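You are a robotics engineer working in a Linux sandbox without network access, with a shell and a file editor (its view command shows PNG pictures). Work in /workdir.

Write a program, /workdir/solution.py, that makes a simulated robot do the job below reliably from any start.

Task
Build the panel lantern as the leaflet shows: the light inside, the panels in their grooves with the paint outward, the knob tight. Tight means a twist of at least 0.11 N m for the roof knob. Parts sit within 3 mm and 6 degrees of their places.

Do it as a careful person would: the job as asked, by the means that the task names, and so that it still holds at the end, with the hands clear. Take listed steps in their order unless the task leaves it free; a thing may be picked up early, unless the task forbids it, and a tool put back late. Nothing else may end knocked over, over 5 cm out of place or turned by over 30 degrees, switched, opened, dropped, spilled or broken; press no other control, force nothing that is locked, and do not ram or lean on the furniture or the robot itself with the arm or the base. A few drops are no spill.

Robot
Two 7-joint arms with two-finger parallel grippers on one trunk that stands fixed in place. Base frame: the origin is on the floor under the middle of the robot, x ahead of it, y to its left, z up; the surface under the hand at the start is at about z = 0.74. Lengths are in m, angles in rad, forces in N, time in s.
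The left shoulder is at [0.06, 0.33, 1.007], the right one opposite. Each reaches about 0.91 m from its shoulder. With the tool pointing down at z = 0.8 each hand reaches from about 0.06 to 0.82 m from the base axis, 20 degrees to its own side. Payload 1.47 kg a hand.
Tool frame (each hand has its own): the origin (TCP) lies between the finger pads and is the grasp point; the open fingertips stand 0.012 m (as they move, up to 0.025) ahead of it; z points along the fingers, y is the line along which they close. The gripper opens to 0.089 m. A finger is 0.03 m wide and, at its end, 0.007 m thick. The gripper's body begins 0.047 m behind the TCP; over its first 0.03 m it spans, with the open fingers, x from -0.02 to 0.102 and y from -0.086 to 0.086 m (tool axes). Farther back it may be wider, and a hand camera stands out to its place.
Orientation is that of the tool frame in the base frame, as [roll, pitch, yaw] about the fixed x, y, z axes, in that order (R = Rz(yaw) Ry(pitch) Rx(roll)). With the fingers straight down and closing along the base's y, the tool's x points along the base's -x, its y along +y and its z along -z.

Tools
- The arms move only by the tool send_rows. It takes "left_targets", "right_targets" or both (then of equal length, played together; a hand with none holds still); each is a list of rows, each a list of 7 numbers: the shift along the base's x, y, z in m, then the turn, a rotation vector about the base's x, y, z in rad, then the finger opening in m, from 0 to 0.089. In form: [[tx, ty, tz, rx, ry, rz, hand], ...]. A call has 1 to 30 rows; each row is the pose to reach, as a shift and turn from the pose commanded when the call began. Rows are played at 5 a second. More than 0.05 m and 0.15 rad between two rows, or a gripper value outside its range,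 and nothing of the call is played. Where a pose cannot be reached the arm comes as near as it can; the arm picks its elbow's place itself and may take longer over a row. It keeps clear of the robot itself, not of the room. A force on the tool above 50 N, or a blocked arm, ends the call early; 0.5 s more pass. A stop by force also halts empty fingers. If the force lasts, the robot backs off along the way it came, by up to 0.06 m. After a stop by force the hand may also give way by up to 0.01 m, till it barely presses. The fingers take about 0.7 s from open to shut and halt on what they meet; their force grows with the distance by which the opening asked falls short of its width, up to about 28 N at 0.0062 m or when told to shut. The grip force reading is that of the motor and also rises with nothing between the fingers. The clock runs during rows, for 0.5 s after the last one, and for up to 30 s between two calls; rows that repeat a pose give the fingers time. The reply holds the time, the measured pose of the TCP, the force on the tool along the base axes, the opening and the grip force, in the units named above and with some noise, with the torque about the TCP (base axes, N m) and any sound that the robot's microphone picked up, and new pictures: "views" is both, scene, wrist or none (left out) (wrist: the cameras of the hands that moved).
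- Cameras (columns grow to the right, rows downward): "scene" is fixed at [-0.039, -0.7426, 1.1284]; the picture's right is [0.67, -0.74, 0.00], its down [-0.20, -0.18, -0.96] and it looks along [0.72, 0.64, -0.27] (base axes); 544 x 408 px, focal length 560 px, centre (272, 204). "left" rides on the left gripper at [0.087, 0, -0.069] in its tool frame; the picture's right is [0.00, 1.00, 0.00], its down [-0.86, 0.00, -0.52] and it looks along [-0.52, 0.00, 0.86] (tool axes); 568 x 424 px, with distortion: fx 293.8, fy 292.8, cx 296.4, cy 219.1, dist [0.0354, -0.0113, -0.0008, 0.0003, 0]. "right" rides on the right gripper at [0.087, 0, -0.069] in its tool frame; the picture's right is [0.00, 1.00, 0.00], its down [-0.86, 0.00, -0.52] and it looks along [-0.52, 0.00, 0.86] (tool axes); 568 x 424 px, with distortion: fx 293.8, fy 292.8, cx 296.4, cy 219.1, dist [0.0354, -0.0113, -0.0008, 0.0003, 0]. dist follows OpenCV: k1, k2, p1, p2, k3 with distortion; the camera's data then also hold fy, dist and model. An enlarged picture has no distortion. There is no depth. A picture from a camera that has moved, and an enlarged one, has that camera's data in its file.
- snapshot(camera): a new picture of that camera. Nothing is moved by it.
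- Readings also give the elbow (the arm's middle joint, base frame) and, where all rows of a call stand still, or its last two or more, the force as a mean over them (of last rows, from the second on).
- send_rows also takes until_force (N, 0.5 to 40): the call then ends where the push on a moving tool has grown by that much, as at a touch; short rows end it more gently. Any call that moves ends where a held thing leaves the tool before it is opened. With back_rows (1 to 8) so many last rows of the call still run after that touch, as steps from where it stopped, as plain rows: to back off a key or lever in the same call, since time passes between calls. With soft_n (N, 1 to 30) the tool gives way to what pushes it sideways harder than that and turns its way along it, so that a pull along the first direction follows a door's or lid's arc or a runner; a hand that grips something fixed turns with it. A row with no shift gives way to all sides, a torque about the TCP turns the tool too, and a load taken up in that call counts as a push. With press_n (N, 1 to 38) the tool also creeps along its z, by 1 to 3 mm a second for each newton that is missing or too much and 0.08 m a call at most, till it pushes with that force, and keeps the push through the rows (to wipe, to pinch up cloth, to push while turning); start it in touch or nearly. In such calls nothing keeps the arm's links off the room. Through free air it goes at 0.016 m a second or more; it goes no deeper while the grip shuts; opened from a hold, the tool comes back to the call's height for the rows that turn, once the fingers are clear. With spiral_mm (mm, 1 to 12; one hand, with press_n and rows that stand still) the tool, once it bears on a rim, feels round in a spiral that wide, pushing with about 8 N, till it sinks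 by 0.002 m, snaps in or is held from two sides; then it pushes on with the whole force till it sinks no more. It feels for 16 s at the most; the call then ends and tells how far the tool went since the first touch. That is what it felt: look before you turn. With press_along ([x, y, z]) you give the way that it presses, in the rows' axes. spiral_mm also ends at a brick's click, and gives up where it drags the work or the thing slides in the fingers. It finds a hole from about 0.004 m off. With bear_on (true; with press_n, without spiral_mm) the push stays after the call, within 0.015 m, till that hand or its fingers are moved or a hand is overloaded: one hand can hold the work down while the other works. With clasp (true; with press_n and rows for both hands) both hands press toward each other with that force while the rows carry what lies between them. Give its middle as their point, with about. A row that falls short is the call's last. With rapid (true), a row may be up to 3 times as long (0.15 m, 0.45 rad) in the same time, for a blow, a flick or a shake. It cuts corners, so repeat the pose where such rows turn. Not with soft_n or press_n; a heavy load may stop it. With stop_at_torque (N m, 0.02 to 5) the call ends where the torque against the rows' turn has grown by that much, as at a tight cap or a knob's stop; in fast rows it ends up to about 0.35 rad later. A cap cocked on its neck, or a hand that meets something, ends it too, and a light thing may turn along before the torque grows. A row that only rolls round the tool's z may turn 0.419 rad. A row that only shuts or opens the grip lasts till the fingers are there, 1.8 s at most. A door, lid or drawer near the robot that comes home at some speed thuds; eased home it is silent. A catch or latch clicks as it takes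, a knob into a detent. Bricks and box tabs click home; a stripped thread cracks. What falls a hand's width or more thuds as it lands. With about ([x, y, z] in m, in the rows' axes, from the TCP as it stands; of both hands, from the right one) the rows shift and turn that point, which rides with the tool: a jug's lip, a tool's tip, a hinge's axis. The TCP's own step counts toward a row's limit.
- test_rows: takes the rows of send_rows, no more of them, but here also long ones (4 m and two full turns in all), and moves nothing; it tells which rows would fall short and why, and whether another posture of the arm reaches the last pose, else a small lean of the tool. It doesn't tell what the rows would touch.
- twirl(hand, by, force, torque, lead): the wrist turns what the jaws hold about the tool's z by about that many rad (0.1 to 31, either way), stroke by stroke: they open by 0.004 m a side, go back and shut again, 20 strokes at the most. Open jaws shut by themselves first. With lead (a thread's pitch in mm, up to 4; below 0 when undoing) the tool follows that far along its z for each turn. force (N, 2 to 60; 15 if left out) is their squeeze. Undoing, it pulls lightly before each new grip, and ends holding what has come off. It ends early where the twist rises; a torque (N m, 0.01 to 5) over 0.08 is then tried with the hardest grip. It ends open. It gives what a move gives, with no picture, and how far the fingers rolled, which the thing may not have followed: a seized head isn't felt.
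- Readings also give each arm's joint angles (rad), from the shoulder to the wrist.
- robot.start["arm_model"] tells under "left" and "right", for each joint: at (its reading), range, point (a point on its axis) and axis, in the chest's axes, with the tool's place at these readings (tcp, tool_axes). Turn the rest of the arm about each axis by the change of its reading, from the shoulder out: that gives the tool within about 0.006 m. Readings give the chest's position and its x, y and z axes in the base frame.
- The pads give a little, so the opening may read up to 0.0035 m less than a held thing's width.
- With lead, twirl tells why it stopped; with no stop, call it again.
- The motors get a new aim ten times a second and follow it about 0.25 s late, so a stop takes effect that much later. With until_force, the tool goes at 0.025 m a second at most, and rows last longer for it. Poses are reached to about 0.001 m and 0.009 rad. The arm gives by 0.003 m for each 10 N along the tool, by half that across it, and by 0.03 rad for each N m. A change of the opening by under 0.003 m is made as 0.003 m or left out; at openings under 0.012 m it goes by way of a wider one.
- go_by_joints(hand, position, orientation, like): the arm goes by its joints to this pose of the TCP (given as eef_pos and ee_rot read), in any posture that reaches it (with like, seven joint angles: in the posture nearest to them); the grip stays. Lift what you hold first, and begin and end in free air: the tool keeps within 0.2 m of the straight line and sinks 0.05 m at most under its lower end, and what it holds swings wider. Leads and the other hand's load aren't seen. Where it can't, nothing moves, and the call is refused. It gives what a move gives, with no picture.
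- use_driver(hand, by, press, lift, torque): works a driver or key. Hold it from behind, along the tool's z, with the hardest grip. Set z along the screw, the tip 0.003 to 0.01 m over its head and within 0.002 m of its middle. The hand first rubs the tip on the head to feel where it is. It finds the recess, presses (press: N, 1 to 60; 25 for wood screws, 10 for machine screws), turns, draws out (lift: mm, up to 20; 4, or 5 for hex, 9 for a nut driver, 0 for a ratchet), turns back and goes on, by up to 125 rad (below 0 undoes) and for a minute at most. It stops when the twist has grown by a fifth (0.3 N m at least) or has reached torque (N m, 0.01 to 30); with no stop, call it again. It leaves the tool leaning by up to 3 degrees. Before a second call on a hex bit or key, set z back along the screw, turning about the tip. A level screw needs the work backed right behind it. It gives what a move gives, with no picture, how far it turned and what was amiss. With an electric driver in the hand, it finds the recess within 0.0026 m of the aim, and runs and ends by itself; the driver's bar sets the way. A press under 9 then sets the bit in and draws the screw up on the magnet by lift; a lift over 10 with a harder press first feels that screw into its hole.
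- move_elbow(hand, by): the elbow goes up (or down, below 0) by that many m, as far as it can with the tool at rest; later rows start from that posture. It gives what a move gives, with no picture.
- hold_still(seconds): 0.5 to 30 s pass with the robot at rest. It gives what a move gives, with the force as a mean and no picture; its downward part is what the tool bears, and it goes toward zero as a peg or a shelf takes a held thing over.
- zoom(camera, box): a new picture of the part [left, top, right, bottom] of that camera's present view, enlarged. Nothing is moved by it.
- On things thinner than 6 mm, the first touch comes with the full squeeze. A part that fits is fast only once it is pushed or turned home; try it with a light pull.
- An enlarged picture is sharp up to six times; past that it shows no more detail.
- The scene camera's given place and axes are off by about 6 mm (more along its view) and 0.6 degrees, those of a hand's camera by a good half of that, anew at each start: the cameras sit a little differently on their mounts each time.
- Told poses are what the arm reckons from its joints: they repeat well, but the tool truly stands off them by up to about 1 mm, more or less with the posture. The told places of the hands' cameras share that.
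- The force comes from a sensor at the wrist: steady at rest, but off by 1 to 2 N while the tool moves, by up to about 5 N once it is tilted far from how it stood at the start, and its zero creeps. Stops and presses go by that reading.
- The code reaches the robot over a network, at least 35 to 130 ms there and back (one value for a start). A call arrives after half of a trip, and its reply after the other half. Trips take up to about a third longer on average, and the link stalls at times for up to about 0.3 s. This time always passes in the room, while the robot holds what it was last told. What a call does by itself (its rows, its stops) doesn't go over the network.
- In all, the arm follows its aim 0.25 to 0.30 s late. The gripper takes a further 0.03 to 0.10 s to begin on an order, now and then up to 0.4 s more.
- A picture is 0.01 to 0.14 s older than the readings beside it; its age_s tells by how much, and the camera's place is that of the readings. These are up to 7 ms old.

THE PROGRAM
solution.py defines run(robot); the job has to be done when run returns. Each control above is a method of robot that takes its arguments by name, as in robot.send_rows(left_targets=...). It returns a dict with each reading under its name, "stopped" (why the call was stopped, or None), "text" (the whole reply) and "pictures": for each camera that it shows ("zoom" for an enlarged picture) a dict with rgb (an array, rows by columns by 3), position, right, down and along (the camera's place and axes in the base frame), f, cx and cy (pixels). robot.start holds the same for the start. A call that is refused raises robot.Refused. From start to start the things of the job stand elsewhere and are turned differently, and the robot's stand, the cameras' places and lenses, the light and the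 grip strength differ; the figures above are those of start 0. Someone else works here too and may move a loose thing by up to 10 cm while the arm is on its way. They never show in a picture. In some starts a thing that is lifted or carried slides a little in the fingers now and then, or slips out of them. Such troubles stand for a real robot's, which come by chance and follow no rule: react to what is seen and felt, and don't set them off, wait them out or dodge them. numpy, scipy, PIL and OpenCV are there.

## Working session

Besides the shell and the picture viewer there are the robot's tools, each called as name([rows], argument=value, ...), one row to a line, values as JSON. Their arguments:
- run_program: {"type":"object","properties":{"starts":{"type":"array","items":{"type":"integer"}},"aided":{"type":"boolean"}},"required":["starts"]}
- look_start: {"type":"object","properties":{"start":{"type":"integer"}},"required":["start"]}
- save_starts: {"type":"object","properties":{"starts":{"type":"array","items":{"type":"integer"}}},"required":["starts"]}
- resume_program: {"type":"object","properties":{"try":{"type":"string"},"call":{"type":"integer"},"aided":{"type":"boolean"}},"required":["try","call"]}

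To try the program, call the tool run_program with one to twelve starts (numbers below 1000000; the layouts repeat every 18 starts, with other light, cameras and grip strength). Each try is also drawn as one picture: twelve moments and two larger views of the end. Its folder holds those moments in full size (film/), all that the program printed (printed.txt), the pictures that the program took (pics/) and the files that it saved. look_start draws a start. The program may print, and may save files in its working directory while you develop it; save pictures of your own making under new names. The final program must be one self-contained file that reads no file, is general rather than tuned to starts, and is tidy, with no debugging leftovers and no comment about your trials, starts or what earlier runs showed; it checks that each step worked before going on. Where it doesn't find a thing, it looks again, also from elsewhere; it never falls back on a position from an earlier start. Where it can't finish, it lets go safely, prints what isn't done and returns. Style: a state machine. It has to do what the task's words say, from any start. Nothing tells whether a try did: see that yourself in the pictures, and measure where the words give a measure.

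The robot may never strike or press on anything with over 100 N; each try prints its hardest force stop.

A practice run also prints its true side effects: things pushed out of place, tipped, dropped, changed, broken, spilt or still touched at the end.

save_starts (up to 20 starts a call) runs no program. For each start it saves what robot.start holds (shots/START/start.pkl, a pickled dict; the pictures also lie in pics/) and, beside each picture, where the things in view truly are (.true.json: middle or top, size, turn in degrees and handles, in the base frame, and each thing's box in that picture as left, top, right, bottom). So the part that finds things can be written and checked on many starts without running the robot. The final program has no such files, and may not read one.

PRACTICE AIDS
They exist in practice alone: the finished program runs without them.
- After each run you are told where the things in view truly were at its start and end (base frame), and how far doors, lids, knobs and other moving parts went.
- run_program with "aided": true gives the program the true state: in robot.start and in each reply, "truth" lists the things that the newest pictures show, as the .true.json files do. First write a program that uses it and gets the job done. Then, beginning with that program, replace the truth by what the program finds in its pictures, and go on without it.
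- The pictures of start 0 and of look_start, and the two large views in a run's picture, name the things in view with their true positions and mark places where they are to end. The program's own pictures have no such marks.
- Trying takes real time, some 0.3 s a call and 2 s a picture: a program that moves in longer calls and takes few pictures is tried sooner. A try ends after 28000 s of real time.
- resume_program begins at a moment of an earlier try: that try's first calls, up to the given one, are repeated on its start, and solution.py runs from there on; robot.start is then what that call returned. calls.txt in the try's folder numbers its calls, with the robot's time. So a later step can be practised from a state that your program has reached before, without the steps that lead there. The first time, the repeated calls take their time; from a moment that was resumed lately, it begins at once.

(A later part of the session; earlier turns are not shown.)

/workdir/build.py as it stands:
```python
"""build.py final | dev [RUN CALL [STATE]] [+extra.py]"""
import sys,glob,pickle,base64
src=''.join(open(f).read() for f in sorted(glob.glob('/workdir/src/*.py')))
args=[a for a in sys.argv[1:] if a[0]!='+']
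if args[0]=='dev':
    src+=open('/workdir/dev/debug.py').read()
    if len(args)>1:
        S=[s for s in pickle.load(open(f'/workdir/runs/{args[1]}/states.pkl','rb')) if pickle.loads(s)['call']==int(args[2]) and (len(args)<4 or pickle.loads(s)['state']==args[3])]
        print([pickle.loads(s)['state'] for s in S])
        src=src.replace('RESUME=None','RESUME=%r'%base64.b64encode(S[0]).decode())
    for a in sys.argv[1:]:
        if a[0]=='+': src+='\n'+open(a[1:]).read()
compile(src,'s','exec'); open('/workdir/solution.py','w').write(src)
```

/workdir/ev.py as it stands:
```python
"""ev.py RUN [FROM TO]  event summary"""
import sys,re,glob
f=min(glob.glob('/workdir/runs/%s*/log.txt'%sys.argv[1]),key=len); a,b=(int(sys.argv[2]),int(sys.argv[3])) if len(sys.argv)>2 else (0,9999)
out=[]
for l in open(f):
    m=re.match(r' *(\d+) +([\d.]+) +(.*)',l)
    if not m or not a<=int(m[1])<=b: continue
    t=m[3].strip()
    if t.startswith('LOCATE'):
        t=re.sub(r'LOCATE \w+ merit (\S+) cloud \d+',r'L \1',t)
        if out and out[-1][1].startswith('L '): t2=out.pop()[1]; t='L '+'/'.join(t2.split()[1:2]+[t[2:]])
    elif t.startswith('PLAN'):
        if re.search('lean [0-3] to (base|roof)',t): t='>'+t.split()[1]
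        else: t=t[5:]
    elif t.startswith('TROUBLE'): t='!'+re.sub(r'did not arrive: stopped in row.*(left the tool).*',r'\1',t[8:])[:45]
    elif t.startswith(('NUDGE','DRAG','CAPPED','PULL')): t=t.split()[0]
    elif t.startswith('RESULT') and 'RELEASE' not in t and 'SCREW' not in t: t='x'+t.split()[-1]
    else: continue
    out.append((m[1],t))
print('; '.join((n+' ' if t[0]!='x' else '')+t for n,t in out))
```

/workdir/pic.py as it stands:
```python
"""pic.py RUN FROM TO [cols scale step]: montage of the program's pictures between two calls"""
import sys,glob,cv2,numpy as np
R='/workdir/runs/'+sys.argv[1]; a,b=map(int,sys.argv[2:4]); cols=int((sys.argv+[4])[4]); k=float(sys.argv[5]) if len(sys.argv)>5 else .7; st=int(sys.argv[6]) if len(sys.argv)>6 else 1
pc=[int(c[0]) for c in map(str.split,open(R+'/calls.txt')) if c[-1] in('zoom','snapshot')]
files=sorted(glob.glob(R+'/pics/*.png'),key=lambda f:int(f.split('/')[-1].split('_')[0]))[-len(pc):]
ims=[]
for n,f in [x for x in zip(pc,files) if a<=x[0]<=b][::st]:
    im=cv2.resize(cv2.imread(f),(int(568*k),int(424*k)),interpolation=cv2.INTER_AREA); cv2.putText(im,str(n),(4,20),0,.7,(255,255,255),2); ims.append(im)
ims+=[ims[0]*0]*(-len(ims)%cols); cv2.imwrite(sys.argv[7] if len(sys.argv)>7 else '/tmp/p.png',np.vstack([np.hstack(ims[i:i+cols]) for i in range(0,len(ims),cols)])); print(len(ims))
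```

resume_program(try="048_start252", call=578, aided=true)

```text
start 252: the program ran to its end; ended at 1772 s after 263 calls; force stops 0; side effects: none; picture: runs/050_start252/film.png
truly, at the start (base frame, m): lantern base middle [0.704, -0.036, 0.751], turned 178.0 degrees; battery tea light middle [0.614, 0.244, 0.758], turned 39.0 degrees; grooved post middle [0.673, -0.194, 0.806], turned -82.0 degrees; grooved post middle [0.681, -0.253, 0.806], turned 98.0 degrees; grooved post middle [0.733, -0.186, 0.806], turned 8.0 degrees; grooved post middle [0.741, -0.245, 0.806], turned -172.0 degrees; poured panel middle [0.537, 0.118, 0.792], turned -81.0 degrees; poured panel middle [0.584, 0.126, 0.792], turned -81.0 degrees; poured panel middle [0.626, 0.133, 0.792], turned -81.0 degrees; poured panel middle [0.673, 0.14, 0.792], turned -81.0 degrees; lantern roof middle [0.657, -0.386, 0.76], turned 26.0 degrees; roof knob middle [0.549, -0.041, 0.754], turned -74.0 degrees; slotted block middle [0.605, 0.129, 0.751], turned -81.0 degrees
truly, at the end (base frame, m): lantern base middle [0.591, -0.018, 0.751], turned 170.0 degrees; battery tea light middle [0.59, -0.018, 0.774], turned 29.0 degrees; grooved post middle [0.556, 0.032, 0.806], turned -100.0 degrees; grooved post middle [0.641, 0.016, 0.806], turned 170.0 degrees; grooved post middle [0.625, -0.069, 0.806], turned 80.0 degrees; grooved post middle [0.54, -0.053, 0.806], turned -10.0 degrees; poured panel middle [0.599, 0.024, 0.806], turned 169.0 degrees; poured panel middle [0.548, -0.011, 0.806], turned -101.0 degrees; poured panel middle [0.583, -0.061, 0.806], turned -11.0 degrees; poured panel middle [0.633, -0.027, 0.806], turned 79.0 degrees; lantern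 roof middle [0.591, -0.018, 0.872], turned -10.0 degrees; roof knob middle [0.591, -0.018, 0.895], turned -40.0 degrees
aim differs left [0.38 0.42 1.08] [0.5081 0.1304 1.1094]
aim differs right [ 0.5909 -0.0361  0.922 ] [ 0.5102 -0.2503  1.1101]
The lantern is built.
```

```bash
cd /workdir; python3 ev.py 050_start252 | fold -w 200
```

```text
609 L 0.57/0.63/0.70 mid 463 40 754 lean 89 T -0.7 0.2 -0.2 y-0 t90; 609 knob lean 89 to table lean 90 w 28 ov 11; 657 L 0.55/0.66/0.68 mid 459 38 754 lean 91 T 0.0 -0.4 -0.4 y-0 t90; 657 knob lean 91
 to table lean 90 w 28 ov 11; 704 L 0.54/0.67/0.68 mid 463 101 754 lean 90 T -0.9 0.4 -0.1 y0 t90; 704 knob lean 90 to table lean 85 w 28 ov 11; 750 L 0.29/0.65/0.67 mid 458 -25 754 lean 90 T 0.1 0.6 
0.2 y0 t90; 750 knob lean 90 to table lean 85 w 28 ov 11; 796 L 0.53/0.70/0.69 mid 456 -119 754 lean 90 T 1.1 -0.5 -0.2 y-0 t90; 796 knob lean 90 to table lean 0 w 28 ov 11; 815 >knob
```

```bash
cd /workdir; cp -r src /tmp/src_bak12; python3 build.py final; awk 'length>120' solution.py | wc -l; diff /tmp/solution_048.py solution.py; grep -n "open(\|pickle\|truth\|import " solution.py; cp solution.py /tmp/solution_051.py
```

```text
0
1114,1115c1114,1116
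<         count, patches, stats, _ = cv2.connectedComponentsWithStats(green)
<         if count < 2:
---
>         _, patches, stats, _ = cv2.connectedComponentsWithStats(green)
>         large = (patches > 0) & (stats[patches, cv2.CC_STAT_AREA] > 600)        # the things may cut the table in two
>         if not large.any():
1117,1118c1118
<         largest = patches == 1 + stats[1:, cv2.CC_STAT_AREA].argmax()
<         self.table = cv2.convexHull(plane[largest][:, :2].astype(np.float32))
---
>         self.table = cv2.convexHull(plane[large][:, :2].astype(np.float32))
1247a1248
>         self.laid = []          # poses chosen before for laying a part down on the way to standing it up
1414a1416,1422
>     def righting(self, part, m, bearing):
>         """How awkward it would be to stand up a part that is let go at m and comes to lie."""
>         middle, heading = carry(m, part.shape.middle), np.arctan2(m[1, 2], m[0, 2])
>         cost = 3 * abs(lean_of(m) - QUARTER) + abs(abs(wrap(heading - bearing)) - 100 * DEG * (part.shape is not PANEL))
>         return cost + 3 * sum(length(middle - carry(other, part.shape.middle)) < 0.04 and m[:3, 2] @ other[:3, 2] > 0.7
>                               for other in self.laid)
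> 
1431a1440
>                     seat = upright(*place, arm.bearing(place) + turn) @ m
1433c1442
<                         cost += 2 * lean_of(m)
---
>                         yield cost + 2 * lean_of(m), seat
1435,1437c1444
<                         across = abs(wrap(np.arctan2(m[1, 2], m[0, 2]) + turn))
<                         cost += 4 + 3 * abs(lean_of(m) - QUARTER) + abs(across - 100 * DEG * (shape is not PANEL))
<                     yield cost, upright(*place, arm.bearing(place) + turn) @ m
---
>                         yield cost + 4 + self.righting(part, seat, arm.bearing(place)), seat
1443c1450,1453
<         return move or self.best_move(part, choices, None, leaning, 4 * MM, holder)
---
>         if not move:
>             move = self.best_move(part, choices, None, leaning, 4 * MM, holder)
>             self.laid += [move.seat] if move else []
>         return move
7:import collections
8:import contextlib
9:import copy
10:import enum
11:import functools
12:import heapq
13:import itertools
15:import cv2
16:import numpy as np
17:from scipy.ndimage import gaussian_filter1d
18:from scipy.optimize import least_squares
19:from scipy.sparse.csgraph import connected_components
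20:from scipy.spatial import KDTree
21:from scipy.spatial.transform import Rotation
```

run_program(starts=[260,261,262,263,264,265,266,267,268,269])

```text
start 260: the program ran to its end; ended at 757 s after 388 calls; force stops 0; side effects: none; picture: runs/051_start260/film.png
truly, at the start (base frame, m): lantern base middle [0.664, -0.064, 0.751], turned 115.0 degrees; battery tea light middle [0.5, -0.096, 0.758], turned -17.0 degrees; grooved post middle [0.675, -0.222, 0.806], turned -86.0 degrees; grooved post middle [0.679, -0.282, 0.806], turned 94.0 degrees; grooved post middle [0.735, -0.218, 0.806], turned 4.0 degrees; grooved post middle [0.739, -0.278, 0.806], turned -176.0 degrees; poured panel middle [0.572, 0.19, 0.792], turned -120.0 degrees; poured panel middle [0.613, 0.167, 0.792], turned -120.0 degrees; poured panel middle [0.65, 0.145, 0.792], turned -120.0 degrees; poured panel middle [0.691, 0.122, 0.792], turned -120.0 degrees; lantern roof middle [0.548, -0.361, 0.76], turned -119.0 degrees; roof knob middle [0.816, -0.411, 0.754], turned 58.0 degrees; slotted block middle [0.632, 0.156, 0.751], turned -120.0 degrees; post block middle [0.707, -0.25, 0.752], turned -86.0 degrees
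truly, at the end (base frame, m): lantern base middle [0.601, -0.02, 0.751], turned 114.0 degrees; battery tea light middle [0.601, -0.02, 0.774], turned -23.0 degrees; grooved post middle [0.545, 0.002, 0.806], turned -66.0 degrees; grooved post middle [0.623, 0.037, 0.806], turned -156.0 degrees; grooved post middle [0.658, -0.042, 0.806], turned 114.0 degrees; grooved post middle [0.579, -0.076, 0.806], turned 24.0 degrees; poured panel middle [0.584, 0.02, 0.806], turned -157.0 degrees; poured panel middle [0.562, -0.036, 0.806], turned -67.0 degrees; poured panel middle [0.618, -0.059, 0.806], turned 23.0 degrees; poured panel middle [0.641, -0.002, 0.806], turned 113.0 degrees; lantern roof middle [0.602, -0.019, 0.872], turned -66.0 degrees; roof knob middle [0.602, -0.019, 0.895], turned 51.0 degrees
The lantern is built.

start 261: the program ran to its end; ended at 985 s after 480 calls; force stops 0; side effects: none; picture: runs/051_start261/film.png
truly, at the start (base frame, m): lantern base middle [0.629, -0.02, 0.751], turned -168.0 degrees; battery tea light middle [0.479, 0.265, 0.758], turned -89.0 degrees; grooved post middle [0.608, -0.225, 0.806], turned -79.0 degrees; grooved post middle [0.619, -0.284, 0.806], turned 101.0 degrees; grooved post middle [0.667, -0.214, 0.806], turned 11.0 degrees; grooved post middle [0.678, -0.273, 0.806], turned -169.0 degrees; poured panel middle [0.576, 0.14, 0.792], turned -67.0 degrees; poured panel middle [0.62, 0.158, 0.792], turned -67.0 degrees; poured panel middle [0.659, 0.175, 0.792], turned -67.0 degrees; poured panel middle [0.703, 0.193, 0.792], turned -67.0 degrees; lantern roof middle [0.489, -0.316, 0.76], turned 93.0 degrees; roof knob middle [0.663, -0.399, 0.754], turned -88.0 degrees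; slotted block middle [0.64, 0.166, 0.751], turned -67.0 degrees
truly, at the end (base frame, m): lantern base middle [0.607, -0.01, 0.751], turned -168.0 degrees; grooved post middle [0.641, 0.041, 0.806], turned -168.0 degrees; grooved post middle [0.557, 0.023, 0.806], turned -78.0 degrees; grooved post middle [0.574, -0.061, 0.806], turned 12.0 degrees; grooved post middle [0.658, -0.043, 0.806], turned 102.0 degrees; poured panel middle [0.599, 0.032, 0.806], turned -168.0 degrees; poured panel middle [0.565, -0.018, 0.806], turned -78.0 degrees; poured panel middle [0.616, -0.052, 0.806], turned 12.0 degrees; lantern roof middle [0.607, -0.01, 0.872], turned 102.0 degrees; roof knob middle [0.607, -0.01, 0.895], turned 168.0 degrees
ALIGN: the right hand did not arrive: stopped in row 5 (right hand): the held thing left the tool; the commanded pose is now the measured one
ALIGN: the right hand did not arrive: stopped in row 9 (right hand): the held thing left the tool; the commanded pose is now the measured one
The lantern is built.

start 262: the program ran to its end; ended at 751 s after 389 calls; force stops 0; side effects: none; picture: runs/051_start262/film.png
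truly, at the start (base frame, m): lantern base middle [0.652, -0.023, 0.751], turned -109.0 degrees; battery tea light middle [0.478, 0.125, 0.758], turned -147.0 degrees; grooved post middle [0.66, -0.208, 0.806], turned -85.0 degrees; grooved post middle [0.665, -0.268, 0.806], turned 95.0 degrees; grooved post middle [0.72, -0.203, 0.806], turned 5.0 degrees; grooved post middle [0.725, -0.263, 0.806], turned -175.0 degrees; poured panel middle [0.595, 0.15, 0.792], turned -98.0 degrees; poured panel middle [0.642, 0.143, 0.792], turned -98.0 degrees; poured panel middle [0.685, 0.137, 0.792], turned -98.0 degrees; poured panel middle [0.731, 0.13, 0.792], turned -98.0 degrees; lantern roof middle [0.521, -0.246, 0.76], turned 16.0 degrees; roof knob middle [0.753, -0.35, 0.754], turned 25.0 degrees; slotted block middle [0.663, 0.14, 0.751], turned -98.0 degrees; post block middle [0.692, -0.236, 0.752], turned -85.0 degrees
truly, at the end (base frame, m): lantern base middle [0.598, 0.004, 0.751], turned -119.0 degrees; battery tea light middle [0.597, 0.004, 0.774], turned -145.0 degrees; grooved post middle [0.581, 0.063, 0.806], turned -119.0 degrees; grooved post middle [0.656, 0.021, 0.806], turned 151.0 degrees; grooved post middle [0.614, -0.054, 0.806], turned 61.0 degrees; grooved post middle [0.539, -0.012, 0.806], turned -29.0 degrees; poured panel middle [0.619, 0.042, 0.806], turned 151.0 degrees; poured panel middle [0.56, 0.025, 0.806], turned -119.0 degrees; poured panel middle [0.576, -0.033, 0.806], turned -29.0 degrees; poured panel middle [0.635, -0.017, 0.806], turned 61.0 degrees; lantern roof middle [0.598, 0.005, 0.872], turned 61.0 degrees; roof knob middle [0.598, 0.005, 0.895], turned 57.0 degrees
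The lantern is built.

start 263: the program ran to its end; ended at 701 s after 343 calls; force stops 0; side effects: none; picture: runs/051_start263/film.png
truly, at the start (base frame, m): lantern base middle [0.55, 0.006, 0.751], turned -79.0 degrees; battery tea light middle [0.59, 0.259, 0.758], turned 178.0 degrees; grooved post middle [0.657, -0.17, 0.806], turned -88.0 degrees; grooved post middle [0.659, -0.23, 0.806], turned 92.0 degrees; grooved post middle [0.717, -0.168, 0.806], turned 2.0 degrees; grooved post middle [0.719, -0.228, 0.806], turned -178.0 degrees; poured panel middle [0.504, 0.166, 0.792], turned -94.0 degrees; poured panel middle [0.551, 0.163, 0.792], turned -94.0 degrees; poured panel middle [0.593, 0.16, 0.792], turned -94.0 degrees; poured panel middle [0.641, 0.157, 0.792], turned -94.0 degrees; lantern roof middle [0.571, -0.392, 0.76], turned 5.0 degrees; roof knob middle [0.658, -0.093, 0.754], turned 75.0 degrees; slotted block middle [0.572, 0.162, 0.751], turned -94.0 degrees; post block middle [0.688, -0.199, 0.752], turned -88.0 degrees
truly, at the end (base frame, m): lantern base middle [0.549, 0.006, 0.751], turned -83.0 degrees; battery tea light middle [0.548, 0.006, 0.774], turned 95.0 degrees; grooved post middle [0.501, 0.044, 0.806], turned -83.0 degrees; grooved post middle [0.587, 0.054, 0.806], turned -173.0 degrees; grooved post middle [0.597, -0.032, 0.806], turned 97.0 degrees; grooved post middle [0.511, -0.042, 0.806], turned 7.0 degrees; poured panel middle [0.544, 0.049, 0.806], turned -173.0 degrees; poured panel middle [0.506, 0.002, 0.806], turned -84.0 degrees; poured panel middle [0.553, -0.037, 0.806], turned 6.0 degrees; poured panel middle [0.592, 0.011, 0.806], turned 96.0 degrees; lantern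 roof middle [0.549, 0.006, 0.872], turned 7.0 degrees; roof knob middle [0.549, 0.006, 0.895], turned 113.0 degrees
The lantern is built.

start 264: the program ran to its end; ended at 1033 s after 552 calls; force stops 0; side effects: none; picture: runs/051_start264/film.png
truly, at the start (base frame, m): lantern base middle [0.651, -0.071, 0.751], turned -82.0 degrees; battery tea light middle [0.524, 0.01, 0.758], turned -82.0 degrees; grooved post middle [0.721, -0.196, 0.806], turned -93.0 degrees; grooved post middle [0.718, -0.256, 0.806], turned 87.0 degrees; grooved post middle [0.781, -0.2, 0.806], turned -3.0 degrees; grooved post middle [0.778, -0.259, 0.806], turned 177.0 degrees; poured panel middle [0.613, 0.136, 0.792], turned -117.0 degrees; poured panel middle [0.655, 0.115, 0.792], turned -117.0 degrees; poured panel middle [0.693, 0.096, 0.792], turned -117.0 degrees; poured panel middle [0.735, 0.075, 0.792], turned -117.0 degrees; lantern roof middle [0.559, -0.419, 0.76], turned -123.0 degrees; roof knob middle [0.743, -0.412, 0.754], turned -36.0 degrees; slotted block middle [0.674, 0.106, 0.751], turned -117.0 degrees
truly, at the end (base frame, m): lantern base middle [0.597, -0.03, 0.751], turned -73.0 degrees; battery tea light middle [0.597, -0.029, 0.774], turned -124.0 degrees; grooved post middle [0.544, -0.001, 0.806], turned -73.0 degrees; grooved post middle [0.626, 0.024, 0.806], turned -163.0 degrees; grooved post middle [0.651, -0.058, 0.806], turned 107.0 degrees; grooved post middle [0.569, -0.083, 0.806], turned 17.0 degrees; poured panel middle [0.585, 0.012, 0.806], turned -163.0 degrees; poured panel middle [0.556, -0.041, 0.806], turned -74.0 degrees; poured panel middle [0.609, -0.071, 0.806], turned 16.0 degrees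; poured panel middle [0.639, -0.017, 0.806], turned 106.0 degrees; lantern roof middle [0.598, -0.029, 0.872], turned -74.0 degrees; roof knob middle [0.598, -0.029, 0.895], turned -19.0 degrees
PICK: the light is not where it was
The lantern is built.

start 265: the program ran to its end; ended at 873 s after 453 calls; force stops 0; side effects: none; picture: runs/051_start265/film.png
truly, at the start (base frame, m): lantern base middle [0.567, -0.204, 0.751], turned -20.0 degrees; battery tea light middle [0.611, 0.225, 0.758], turned 18.0 degrees; grooved post middle [0.699, -0.232, 0.806], turned -81.0 degrees; grooved post middle [0.709, -0.292, 0.806], turned 99.0 degrees; grooved post middle [0.758, -0.223, 0.806], turned 9.0 degrees; grooved post middle [0.768, -0.282, 0.806], turned -171.0 degrees; poured panel middle [0.607, 0.113, 0.792], turned -122.0 degrees; poured panel middle [0.646, 0.087, 0.792], turned -122.0 degrees; poured panel middle [0.683, 0.064, 0.792], turned -122.0 degrees; poured panel middle [0.723, 0.039, 0.792], turned -122.0 degrees; lantern roof middle [0.613, -0.47, 0.76], turned 7.0 degrees; roof knob middle [0.619, -0.33, 0.754], turned -112.0 degrees; slotted block middle [0.665, 0.076, 0.751], turned -122.0 degrees; post block middle [0.734, -0.257, 0.752], turned -81.0 degrees
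truly, at the end (base frame, m): lantern base middle [0.547, -0.076, 0.751], turned -14.0 degrees; battery tea light middle [0.547, -0.075, 0.774], turned -26.0 degrees; grooved post middle [0.6, -0.045, 0.806], turned 166.0 degrees; grooved post middle [0.517, -0.023, 0.806], turned -104.0 degrees; grooved post middle [0.495, -0.107, 0.806], turned -15.0 degrees; grooved post middle [0.578, -0.129, 0.806], turned 75.0 degrees; poured panel middle [0.558, -0.034, 0.806], turned 165.0 degrees; poured panel middle [0.505, -0.065, 0.806], turned -105.0 degrees; poured panel middle [0.536, -0.117, 0.806], turned -15.0 degrees; poured panel middle [0.589, -0.087, 0.806], turned 75.0 degrees; lantern roof middle [0.548, -0.076, 0.872], turned -14.0 degrees; roof knob middle [0.548, -0.076, 0.895], turned -96.0 degrees
The lantern is built.

start 266: the program ran to its end; ended at 761 s after 375 calls; force stops 0; side effects: none; picture: runs/051_start266/film.png
truly, at the start (base frame, m): lantern base middle [0.508, -0.018, 0.751], turned 83.0 degrees; battery tea light middle [0.69, -0.009, 0.758], turned 163.0 degrees; grooved post middle [0.627, -0.076, 0.806], turned -98.0 degrees; grooved post middle [0.619, -0.136, 0.806], turned 82.0 degrees; grooved post middle [0.686, -0.084, 0.806], turned -8.0 degrees; grooved post middle [0.678, -0.143, 0.806], turned 172.0 degrees; poured panel middle [0.518, 0.204, 0.792], turned -106.0 degrees; poured panel middle [0.563, 0.191, 0.792], turned -106.0 degrees; poured panel middle [0.604, 0.18, 0.792], turned -106.0 degrees; poured panel middle [0.65, 0.167, 0.792], turned -106.0 degrees; lantern roof middle [0.496, -0.192, 0.76], turned -89.0 degrees; roof knob middle [0.758, -0.339, 0.754], turned 71.0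 degrees; slotted block middle [0.584, 0.185, 0.751], turned -106.0 degrees
truly, at the end (base frame, m): lantern base middle [0.508, -0.019, 0.751], turned 81.0 degrees; battery tea light middle [0.507, -0.019, 0.774], turned 154.0 degrees; grooved post middle [0.472, 0.031, 0.806], turned -99.0 degrees; grooved post middle [0.557, 0.016, 0.806], turned 171.0 degrees; grooved post middle [0.543, -0.068, 0.806], turned 81.0 degrees; grooved post middle [0.458, -0.054, 0.806], turned -9.0 degrees; poured panel middle [0.515, 0.023, 0.806], turned 170.0 degrees; poured panel middle [0.465, -0.012, 0.806], turned -100.0 degrees; poured panel middle [0.5, -0.061, 0.806], turned -10.0 degrees; poured panel middle [0.55, -0.027, 0.806], turned 80.0 degrees; lantern roof middle [0.507, -0.019, 0.872], turned -100.0 degrees; roof knob middle [0.507, -0.019, 0.895], turned 91.0 degrees
PICK: the roof is not where it was
The lantern is built.

start 267: the program ran to its end; ended at 853 s after 424 calls; force stops 0; side effects: none; picture: runs/051_start267/film.png
truly, at the start (base frame, m): lantern base middle [0.584, -0.095, 0.751], turned -10.0 degrees; battery tea light middle [0.622, 0.224, 0.758], turned 94.0 degrees; grooved post middle [0.659, -0.229, 0.806], turned -87.0 degrees; grooved post middle [0.662, -0.288, 0.806], turned 93.0 degrees; grooved post middle [0.719, -0.225, 0.806], turned 3.0 degrees; grooved post middle [0.722, -0.285, 0.806], turned -177.0 degrees; poured panel middle [0.5, 0.067, 0.792], turned -87.0 degrees; poured panel middle [0.547, 0.07, 0.792], turned -87.0 degrees; poured panel middle [0.59, 0.073, 0.792], turned -87.0 degrees; poured panel middle [0.637, 0.075, 0.792], turned -87.0 degrees; lantern roof middle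 [0.53, -0.348, 0.76], turned -139.0 degrees; roof knob middle [0.708, -0.352, 0.754], turned -92.0 degrees; slotted block middle [0.569, 0.071, 0.751], turned -87.0 degrees; post block middle [0.69, -0.257, 0.752], turned -87.0 degrees
truly, at the end (base frame, m): lantern base middle [0.55, -0.072, 0.751], turned -13.0 degrees; battery tea light middle [0.549, -0.072, 0.774], turned 35.0 degrees; grooved post middle [0.518, -0.02, 0.806], turned -103.0 degrees; grooved post middle [0.602, -0.04, 0.806], turned 167.0 degrees; grooved post middle [0.582, -0.124, 0.806], turned 77.0 degrees; grooved post middle [0.498, -0.104, 0.806], turned -13.0 degrees; poured panel middle [0.56, -0.03, 0.806], turned 166.0 degrees; poured panel middle [0.508, -0.062, 0.806], turned -104.0 degrees; poured panel middle [0.539, -0.114, 0.806], turned -14.0 degrees; poured panel middle [0.592, -0.082, 0.806], turned 77.0 degrees; lantern roof middle [0.55, -0.072, 0.872], turned 168.0 degrees; roof knob middle [0.55, -0.072, 0.895], turned -75.0 degrees
ALIGN: the left hand lost what it held
The lantern is built.

start 268: the program ran to its end; ended at 759 s after 391 calls; force stops 0; side effects: none; picture: runs/051_start268/film.png
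truly, at the start (base frame, m): lantern base middle [0.538, 0.01, 0.751], turned -92.0 degrees; battery tea light middle [0.496, 0.18, 0.758], turned 86.0 degrees; grooved post middle [0.595, -0.168, 0.806], turned -91.0 degrees; grooved post middle [0.594, -0.228, 0.806], turned 89.0 degrees; grooved post middle [0.655, -0.17, 0.806], turned -1.0 degrees; grooved post middle [0.654, -0.23, 0.806], turned 179.0 degrees; poured panel middle [0.586, 0.154, 0.792], turned -87.0 degrees; poured panel middle [0.633, 0.157, 0.792], turned -87.0 degrees; poured panel middle [0.676, 0.159, 0.792], turned -87.0 degrees; poured panel middle [0.723, 0.162, 0.792], turned -87.0 degrees; lantern roof middle [0.691, -0.438, 0.76], turned -140.0 degrees; roof knob middle [0.527, -0.343, 0.754], turned -169.0 degrees; slotted block middle [0.655, 0.158, 0.751], turned -87.0 degrees
truly, at the end (base frame, m): lantern base middle [0.539, 0.008, 0.751], turned -97.0 degrees; battery tea light middle [0.539, 0.008, 0.774], turned 49.0 degrees; grooved post middle [0.501, 0.056, 0.806], turned -97.0 degrees; grooved post middle [0.587, 0.045, 0.806], turned 173.0 degrees; grooved post middle [0.576, -0.04, 0.806], turned 83.0 degrees; grooved post middle [0.491, -0.029, 0.806], turned -7.0 degrees; poured panel middle [0.545, 0.051, 0.806], turned 173.0 degrees; poured panel middle [0.496, 0.013, 0.806], turned -97.0 degrees; poured panel middle [0.534, -0.035, 0.806], turned -7.0 degrees; poured panel middle [0.581, 0.002, 0.806], turned 83.0 degrees; lantern roof middle [0.538, 0.008, 0.872], turned -97.0 degrees; roof knob middle [0.538, 0.008, 0.895], turned -146.0 degrees
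The lantern is built.

start 269: the program ran to its end; ended at 779 s after 396 calls; force stops 0; side effects: none; picture: runs/051_start269/film.png
truly, at the start (base frame, m): lantern base middle [0.64, -0.065, 0.751], turned 141.0 degrees; battery tea light middle [0.492, 0.015, 0.758], turned 73.0 degrees; grooved post middle [0.664, -0.227, 0.806], turned -116.0 degrees; grooved post middle [0.638, -0.281, 0.806], turned 64.0 degrees; grooved post middle [0.718, -0.253, 0.806], turned -26.0 degrees; grooved post middle [0.692, -0.307, 0.806], turned 154.0 degrees; poured panel middle [0.573, 0.098, 0.792], turned -72.0 degrees; poured panel middle [0.618, 0.112, 0.792], turned -72.0 degrees; poured panel middle [0.658, 0.125, 0.792], turned -72.0 degrees; poured panel middle [0.703, 0.14, 0.792], turned -72.0 degrees; lantern roof middle [0.502, -0.364, 0.76], turned 43.0 degrees; roof knob middle [0.695, -0.388, 0.754], turned 4.0 degrees; post block middle [0.678, -0.267, 0.752], turned -116.0 degrees; lantern leaflet middle [0.875, -0.099, 0.873], turned -86.0 degrees; slotted block middle [0.638, 0.119, 0.751], turned -72.0 degrees
truly, at the end (base frame, m): lantern base middle [0.561, -0.059, 0.751], turned 130.0 degrees; battery tea light middle [0.561, -0.058, 0.774], turned 53.0 degrees; grooved post middle [0.567, 0.001, 0.806], turned -140.0 degrees; grooved post middle [0.622, -0.065, 0.806], turned 130.0 degrees; grooved post middle [0.555, -0.12, 0.806], turned 39.0 degrees; grooved post middle [0.5, -0.054, 0.806], turned -50.0 degrees; poured panel middle [0.595, -0.032, 0.806], turned 130.0 degrees; poured panel middle [0.533, -0.026, 0.806], turned -140.0 degrees; poured panel middle [0.528, -0.087, 0.806], turned -50.0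 degrees; poured panel middle [0.589, -0.093, 0.806], turned 40.0 degrees; lantern roof middle [0.561, -0.059, 0.872], turned 131.0 degrees; roof knob middle [0.561, -0.059, 0.895], turned 45.0 degrees
The lantern is built.
```

```bash
cd /workdir; python3 - <<'E'
import numpy as np
# base x y yaw; light; 4 posts; 4 panels (x,y,yaw); roof; knob  -- true end poses of run 051
D={260:((.601,-.02,114),(.601,-.02),[(.545,.002,-66),(.623,.037,-156),(.658,-.042,114),(.579,-.076,24)],[(.584,.02,-157),(.562,-.036,-67),(.618,-.059,23),(.641,-.002,113)],(.602,-.019,-66)),
261:((.607,-.01,-168),None,[(.641,.041,-168),(.557,.023,-78),(.574,-.061,12),(.658,-.043,102)],[(.599,.032,-168),(.565,-.018,-78),(.616,-.052,12)],(.607,-.01,102)),
262:((.598,.004,-119),(.597,.004),[(.581,.063,-119),(.656,.021,151),(.614,-.054,61),(.539,-.012,-29)],[(.619,.042,151),(.56,.025,-119),(.576,-.033,-29),(.635,-.017,61)],(.598,.005,61)),
263:((.549,.006,-83),(.548,.006),[(.501,.044,-83),(.587,.054,-173),(.597,-.032,97),(.511,-.042,7)],[(.544,.049,-173),(.506,.002,-84),(.553,-.037,6),(.592,.011,96)],(.549,.006,7)),
264:((.597,-.03,-73),(.597,-.029),[(.544,-.001,-73),(.626,.024,-163),(.651,-.058,107),(.569,-.083,17)],[(.585,.012,-163),(.556,-.041,-74),(.609,-.071,16),(.639,-.017,106)],(.598,-.029,-74)),
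265:((.547,-.076,-14),(.547,-.075),[(.6,-.045,166),(.517,-.023,-104),(.495,-.107,-15),(.578,-.129,75)],[(.558,-.034,165),(.505,-.065,-105),(.536,-.117,-15),(.589,-.087,75)],(.548,-.076,-14)),
266:((.508,-.019,81),(.507,-.019),[(.472,.031,-99),(.557,.016,171),(.543,-.068,81),(.458,-.054,-9)],[(.515,.023,170),(.465,-.012,-100),(.5,-.061,-10),(.55,-.027,80)],(.507,-.019,-100)),
267:((.55,-.072,-13),(.549,-.072),[(.518,-.02,-103),(.602,-.04,167),(.582,-.124,77),(.498,-.104,-13)],[(.56,-.03,166),(.508,-.062,-104),(.539,-.114,-14),(.592,-.082,77)],(.55,-.072,168)),
268:((.539,.008,-97),(.539,.008),[(.501,.056,-97),(.587,.045,173),(.576,-.04,83),(.491,-.029,-7)],[(.545,.051,173),(.496,.013,-97),(.534,-.035,-7),(.581,.002,83)],(.538,.008,-97)),
269:((.561,-.059,130),(.561,-.058),[(.567,.001,-140),(.622,-.065,130),(.555,-.12,39),(.5,-.054,-50)],[(.595,-.032,130),(.533,-.026,-140),(.528,-.087,-50),(.589,-.093,40)],(.561,-.059,131))}
u=lambda a:np.array([np.cos(np.radians(a)),np.sin(np.radians(a))])
for s,(b,l,po,pa,r) in D.items():
    c=np.array(b[:2]); q=lambda y:b[2]+90*round((y-b[2])/90)
    e=[np.linalg.norm(np.array(p[:2])-c-.043*u(q(p[2])-90)) for p in pa]+[np.linalg.norm(np.array(p[:2])-c-.043*2**.5*u(q(p[2])-135)) for p in po]+[np.linalg.norm(np.array(x[:2])-c) for x in (l,r) if x]
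    print(s,'worst %.1f mm'%(max(e)*1e3),max(abs(p[2]-q(p[2])) for p in pa+po+[r]),'deg')
E
ls runs/051_start261/film; python3 pic.py 051_start261 1 480 10 0.32 2
```

```text
260 worst 1.5 mm 1 deg
261 worst 1.0 mm 0 deg
262 worst 1.3 mm 0 deg
263 worst 1.3 mm 1 deg
264 worst 1.6 mm 1 deg
265 worst 1.6 mm 1 deg
266 worst 1.4 mm 1 deg
267 worst 1.3 mm 1 deg
268 worst 1.0 mm 0 deg
269 worst 1.2 mm 1 deg
00_0s.png
01_41s.png
02_74s.png
03_116s.png
04_170s.png
05_218s.png
06_307s.png
07_382s.png
08_524s.png
09_754s.png
10_875s.png
11_985s.png
70
```

View /workdir/runs/051_start261/film.png

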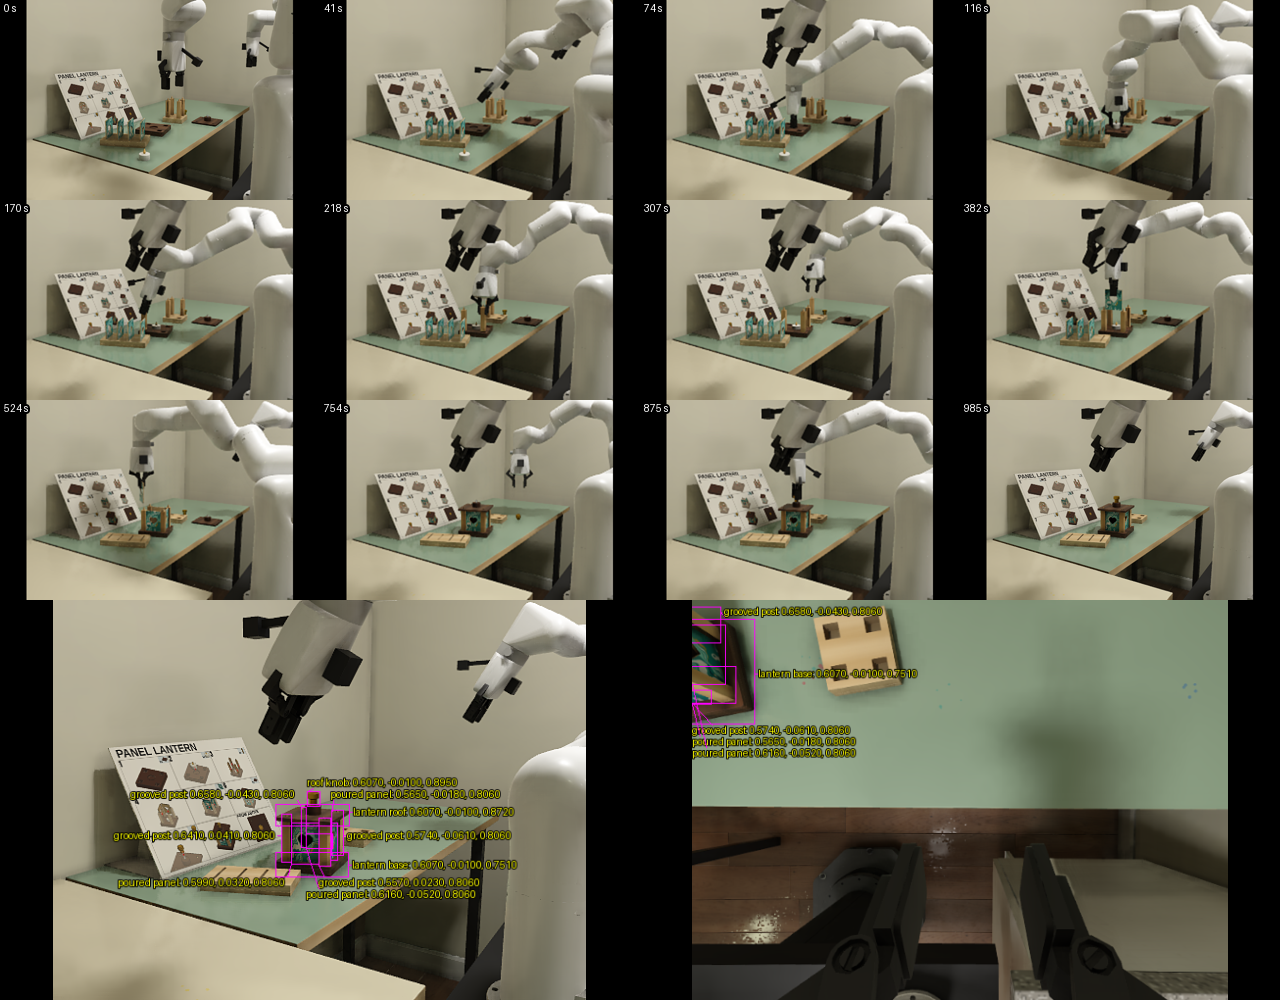

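View /tmp/p.png

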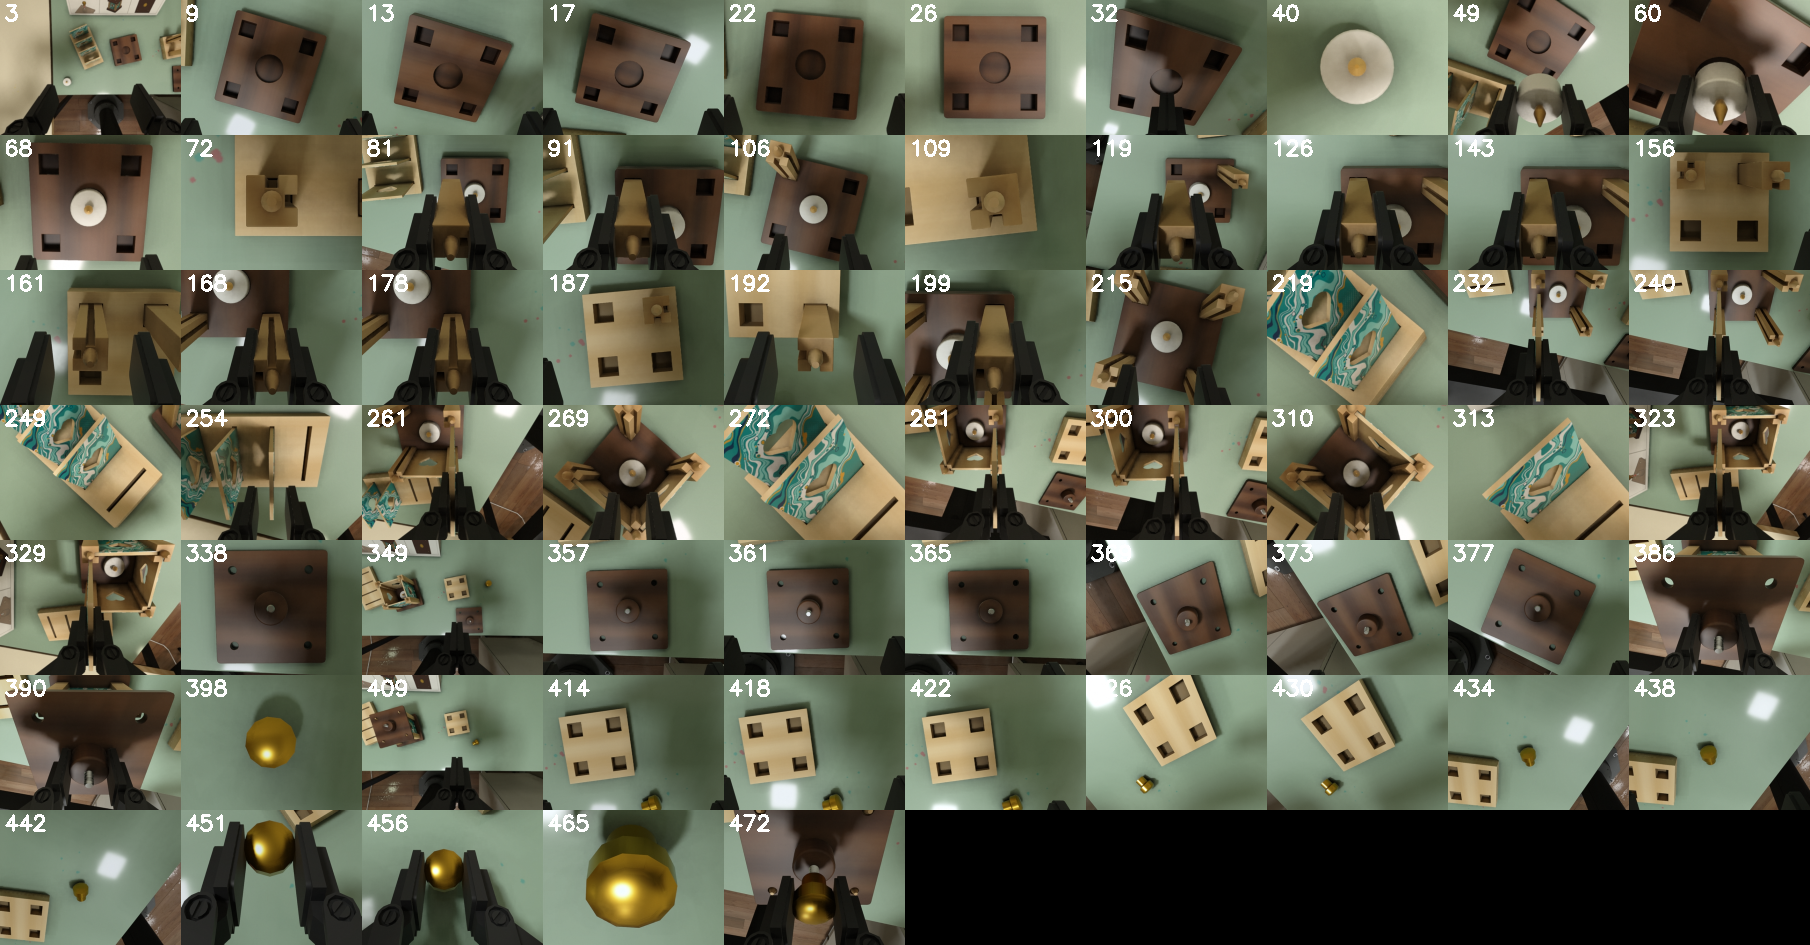

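```bash
cd /workdir; python3 pic.py 051_start261 328 336 3 0.9 1 /tmp/a.png; python3 pic.py 051_start267 150 424 10 0.3 1 /tmp/q.png; cmp solution.py runs/051_start261/solution.py && echo same; sed -n 1,6p solution.py; grep -n "#" solution.py | grep -i "start \|trial\|run \|earlier\|debug" | head
```

```text
3
70
same
"""Builds the panel lantern: base, light, four posts, four panels, roof, knob.

Things are found by fitting their outlines to the pictures of the hands' cameras.
A state machine takes one part after the other through pick, align, insert and check.
Lengths are in m and angles in rad, unless a name or a comment says otherwise.
"""
```

View /tmp/a.png

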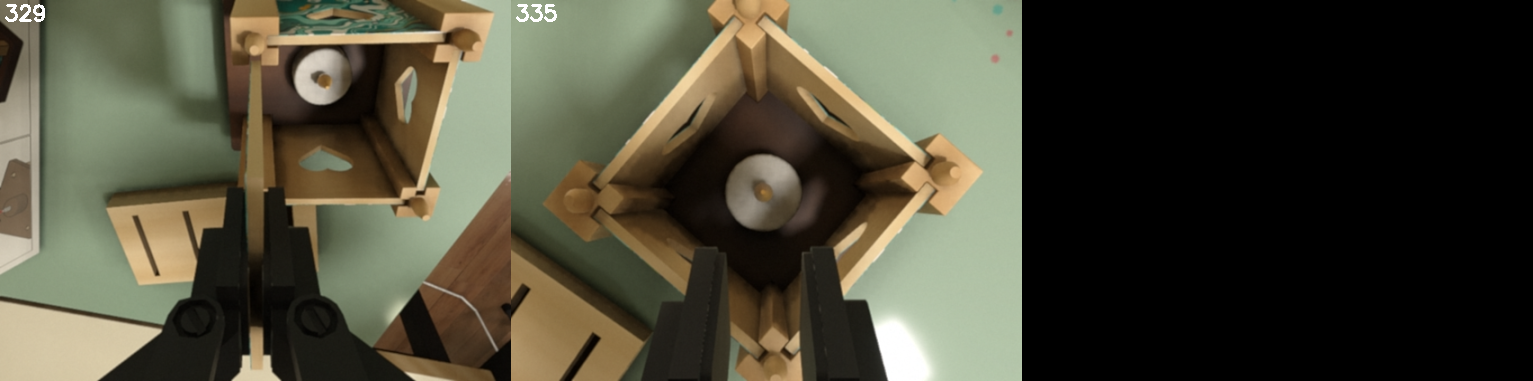

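View /tmp/q.png

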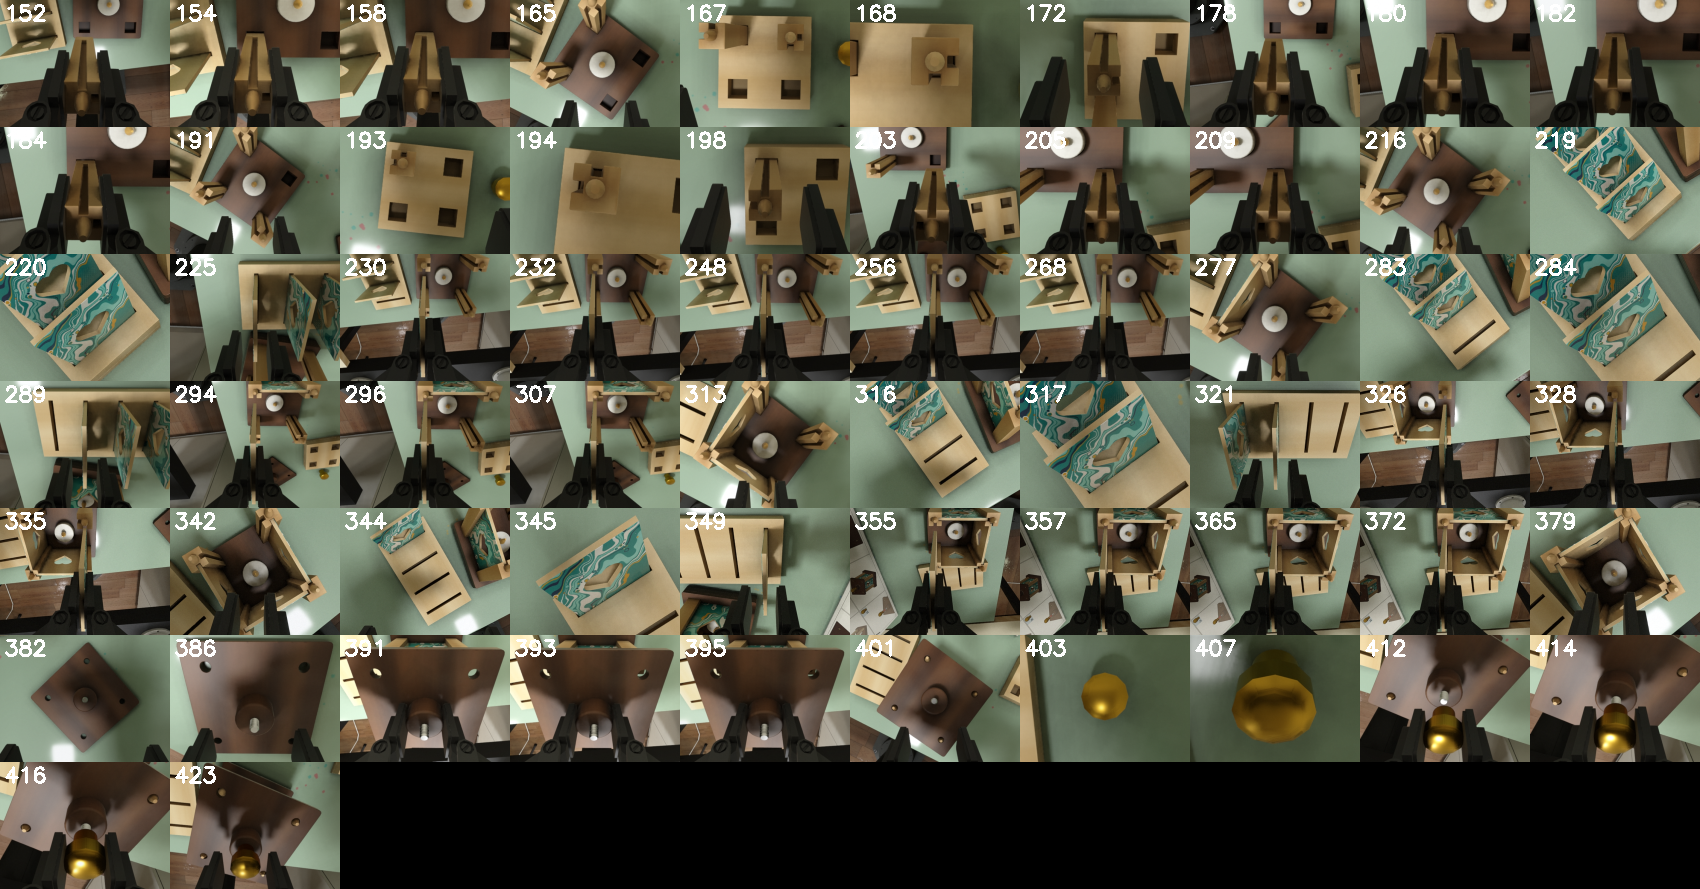

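```bash
cd /workdir; python3 pic.py 051_start267 40 125 10 0.3 1 /tmp/q.png
```

```text
30
```

View /tmp/q.png

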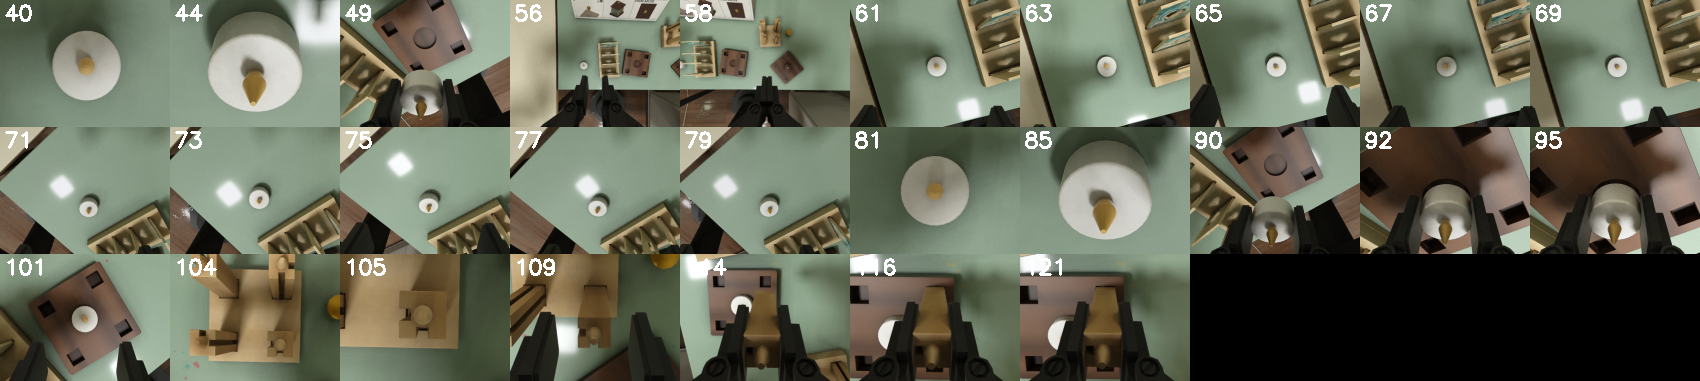

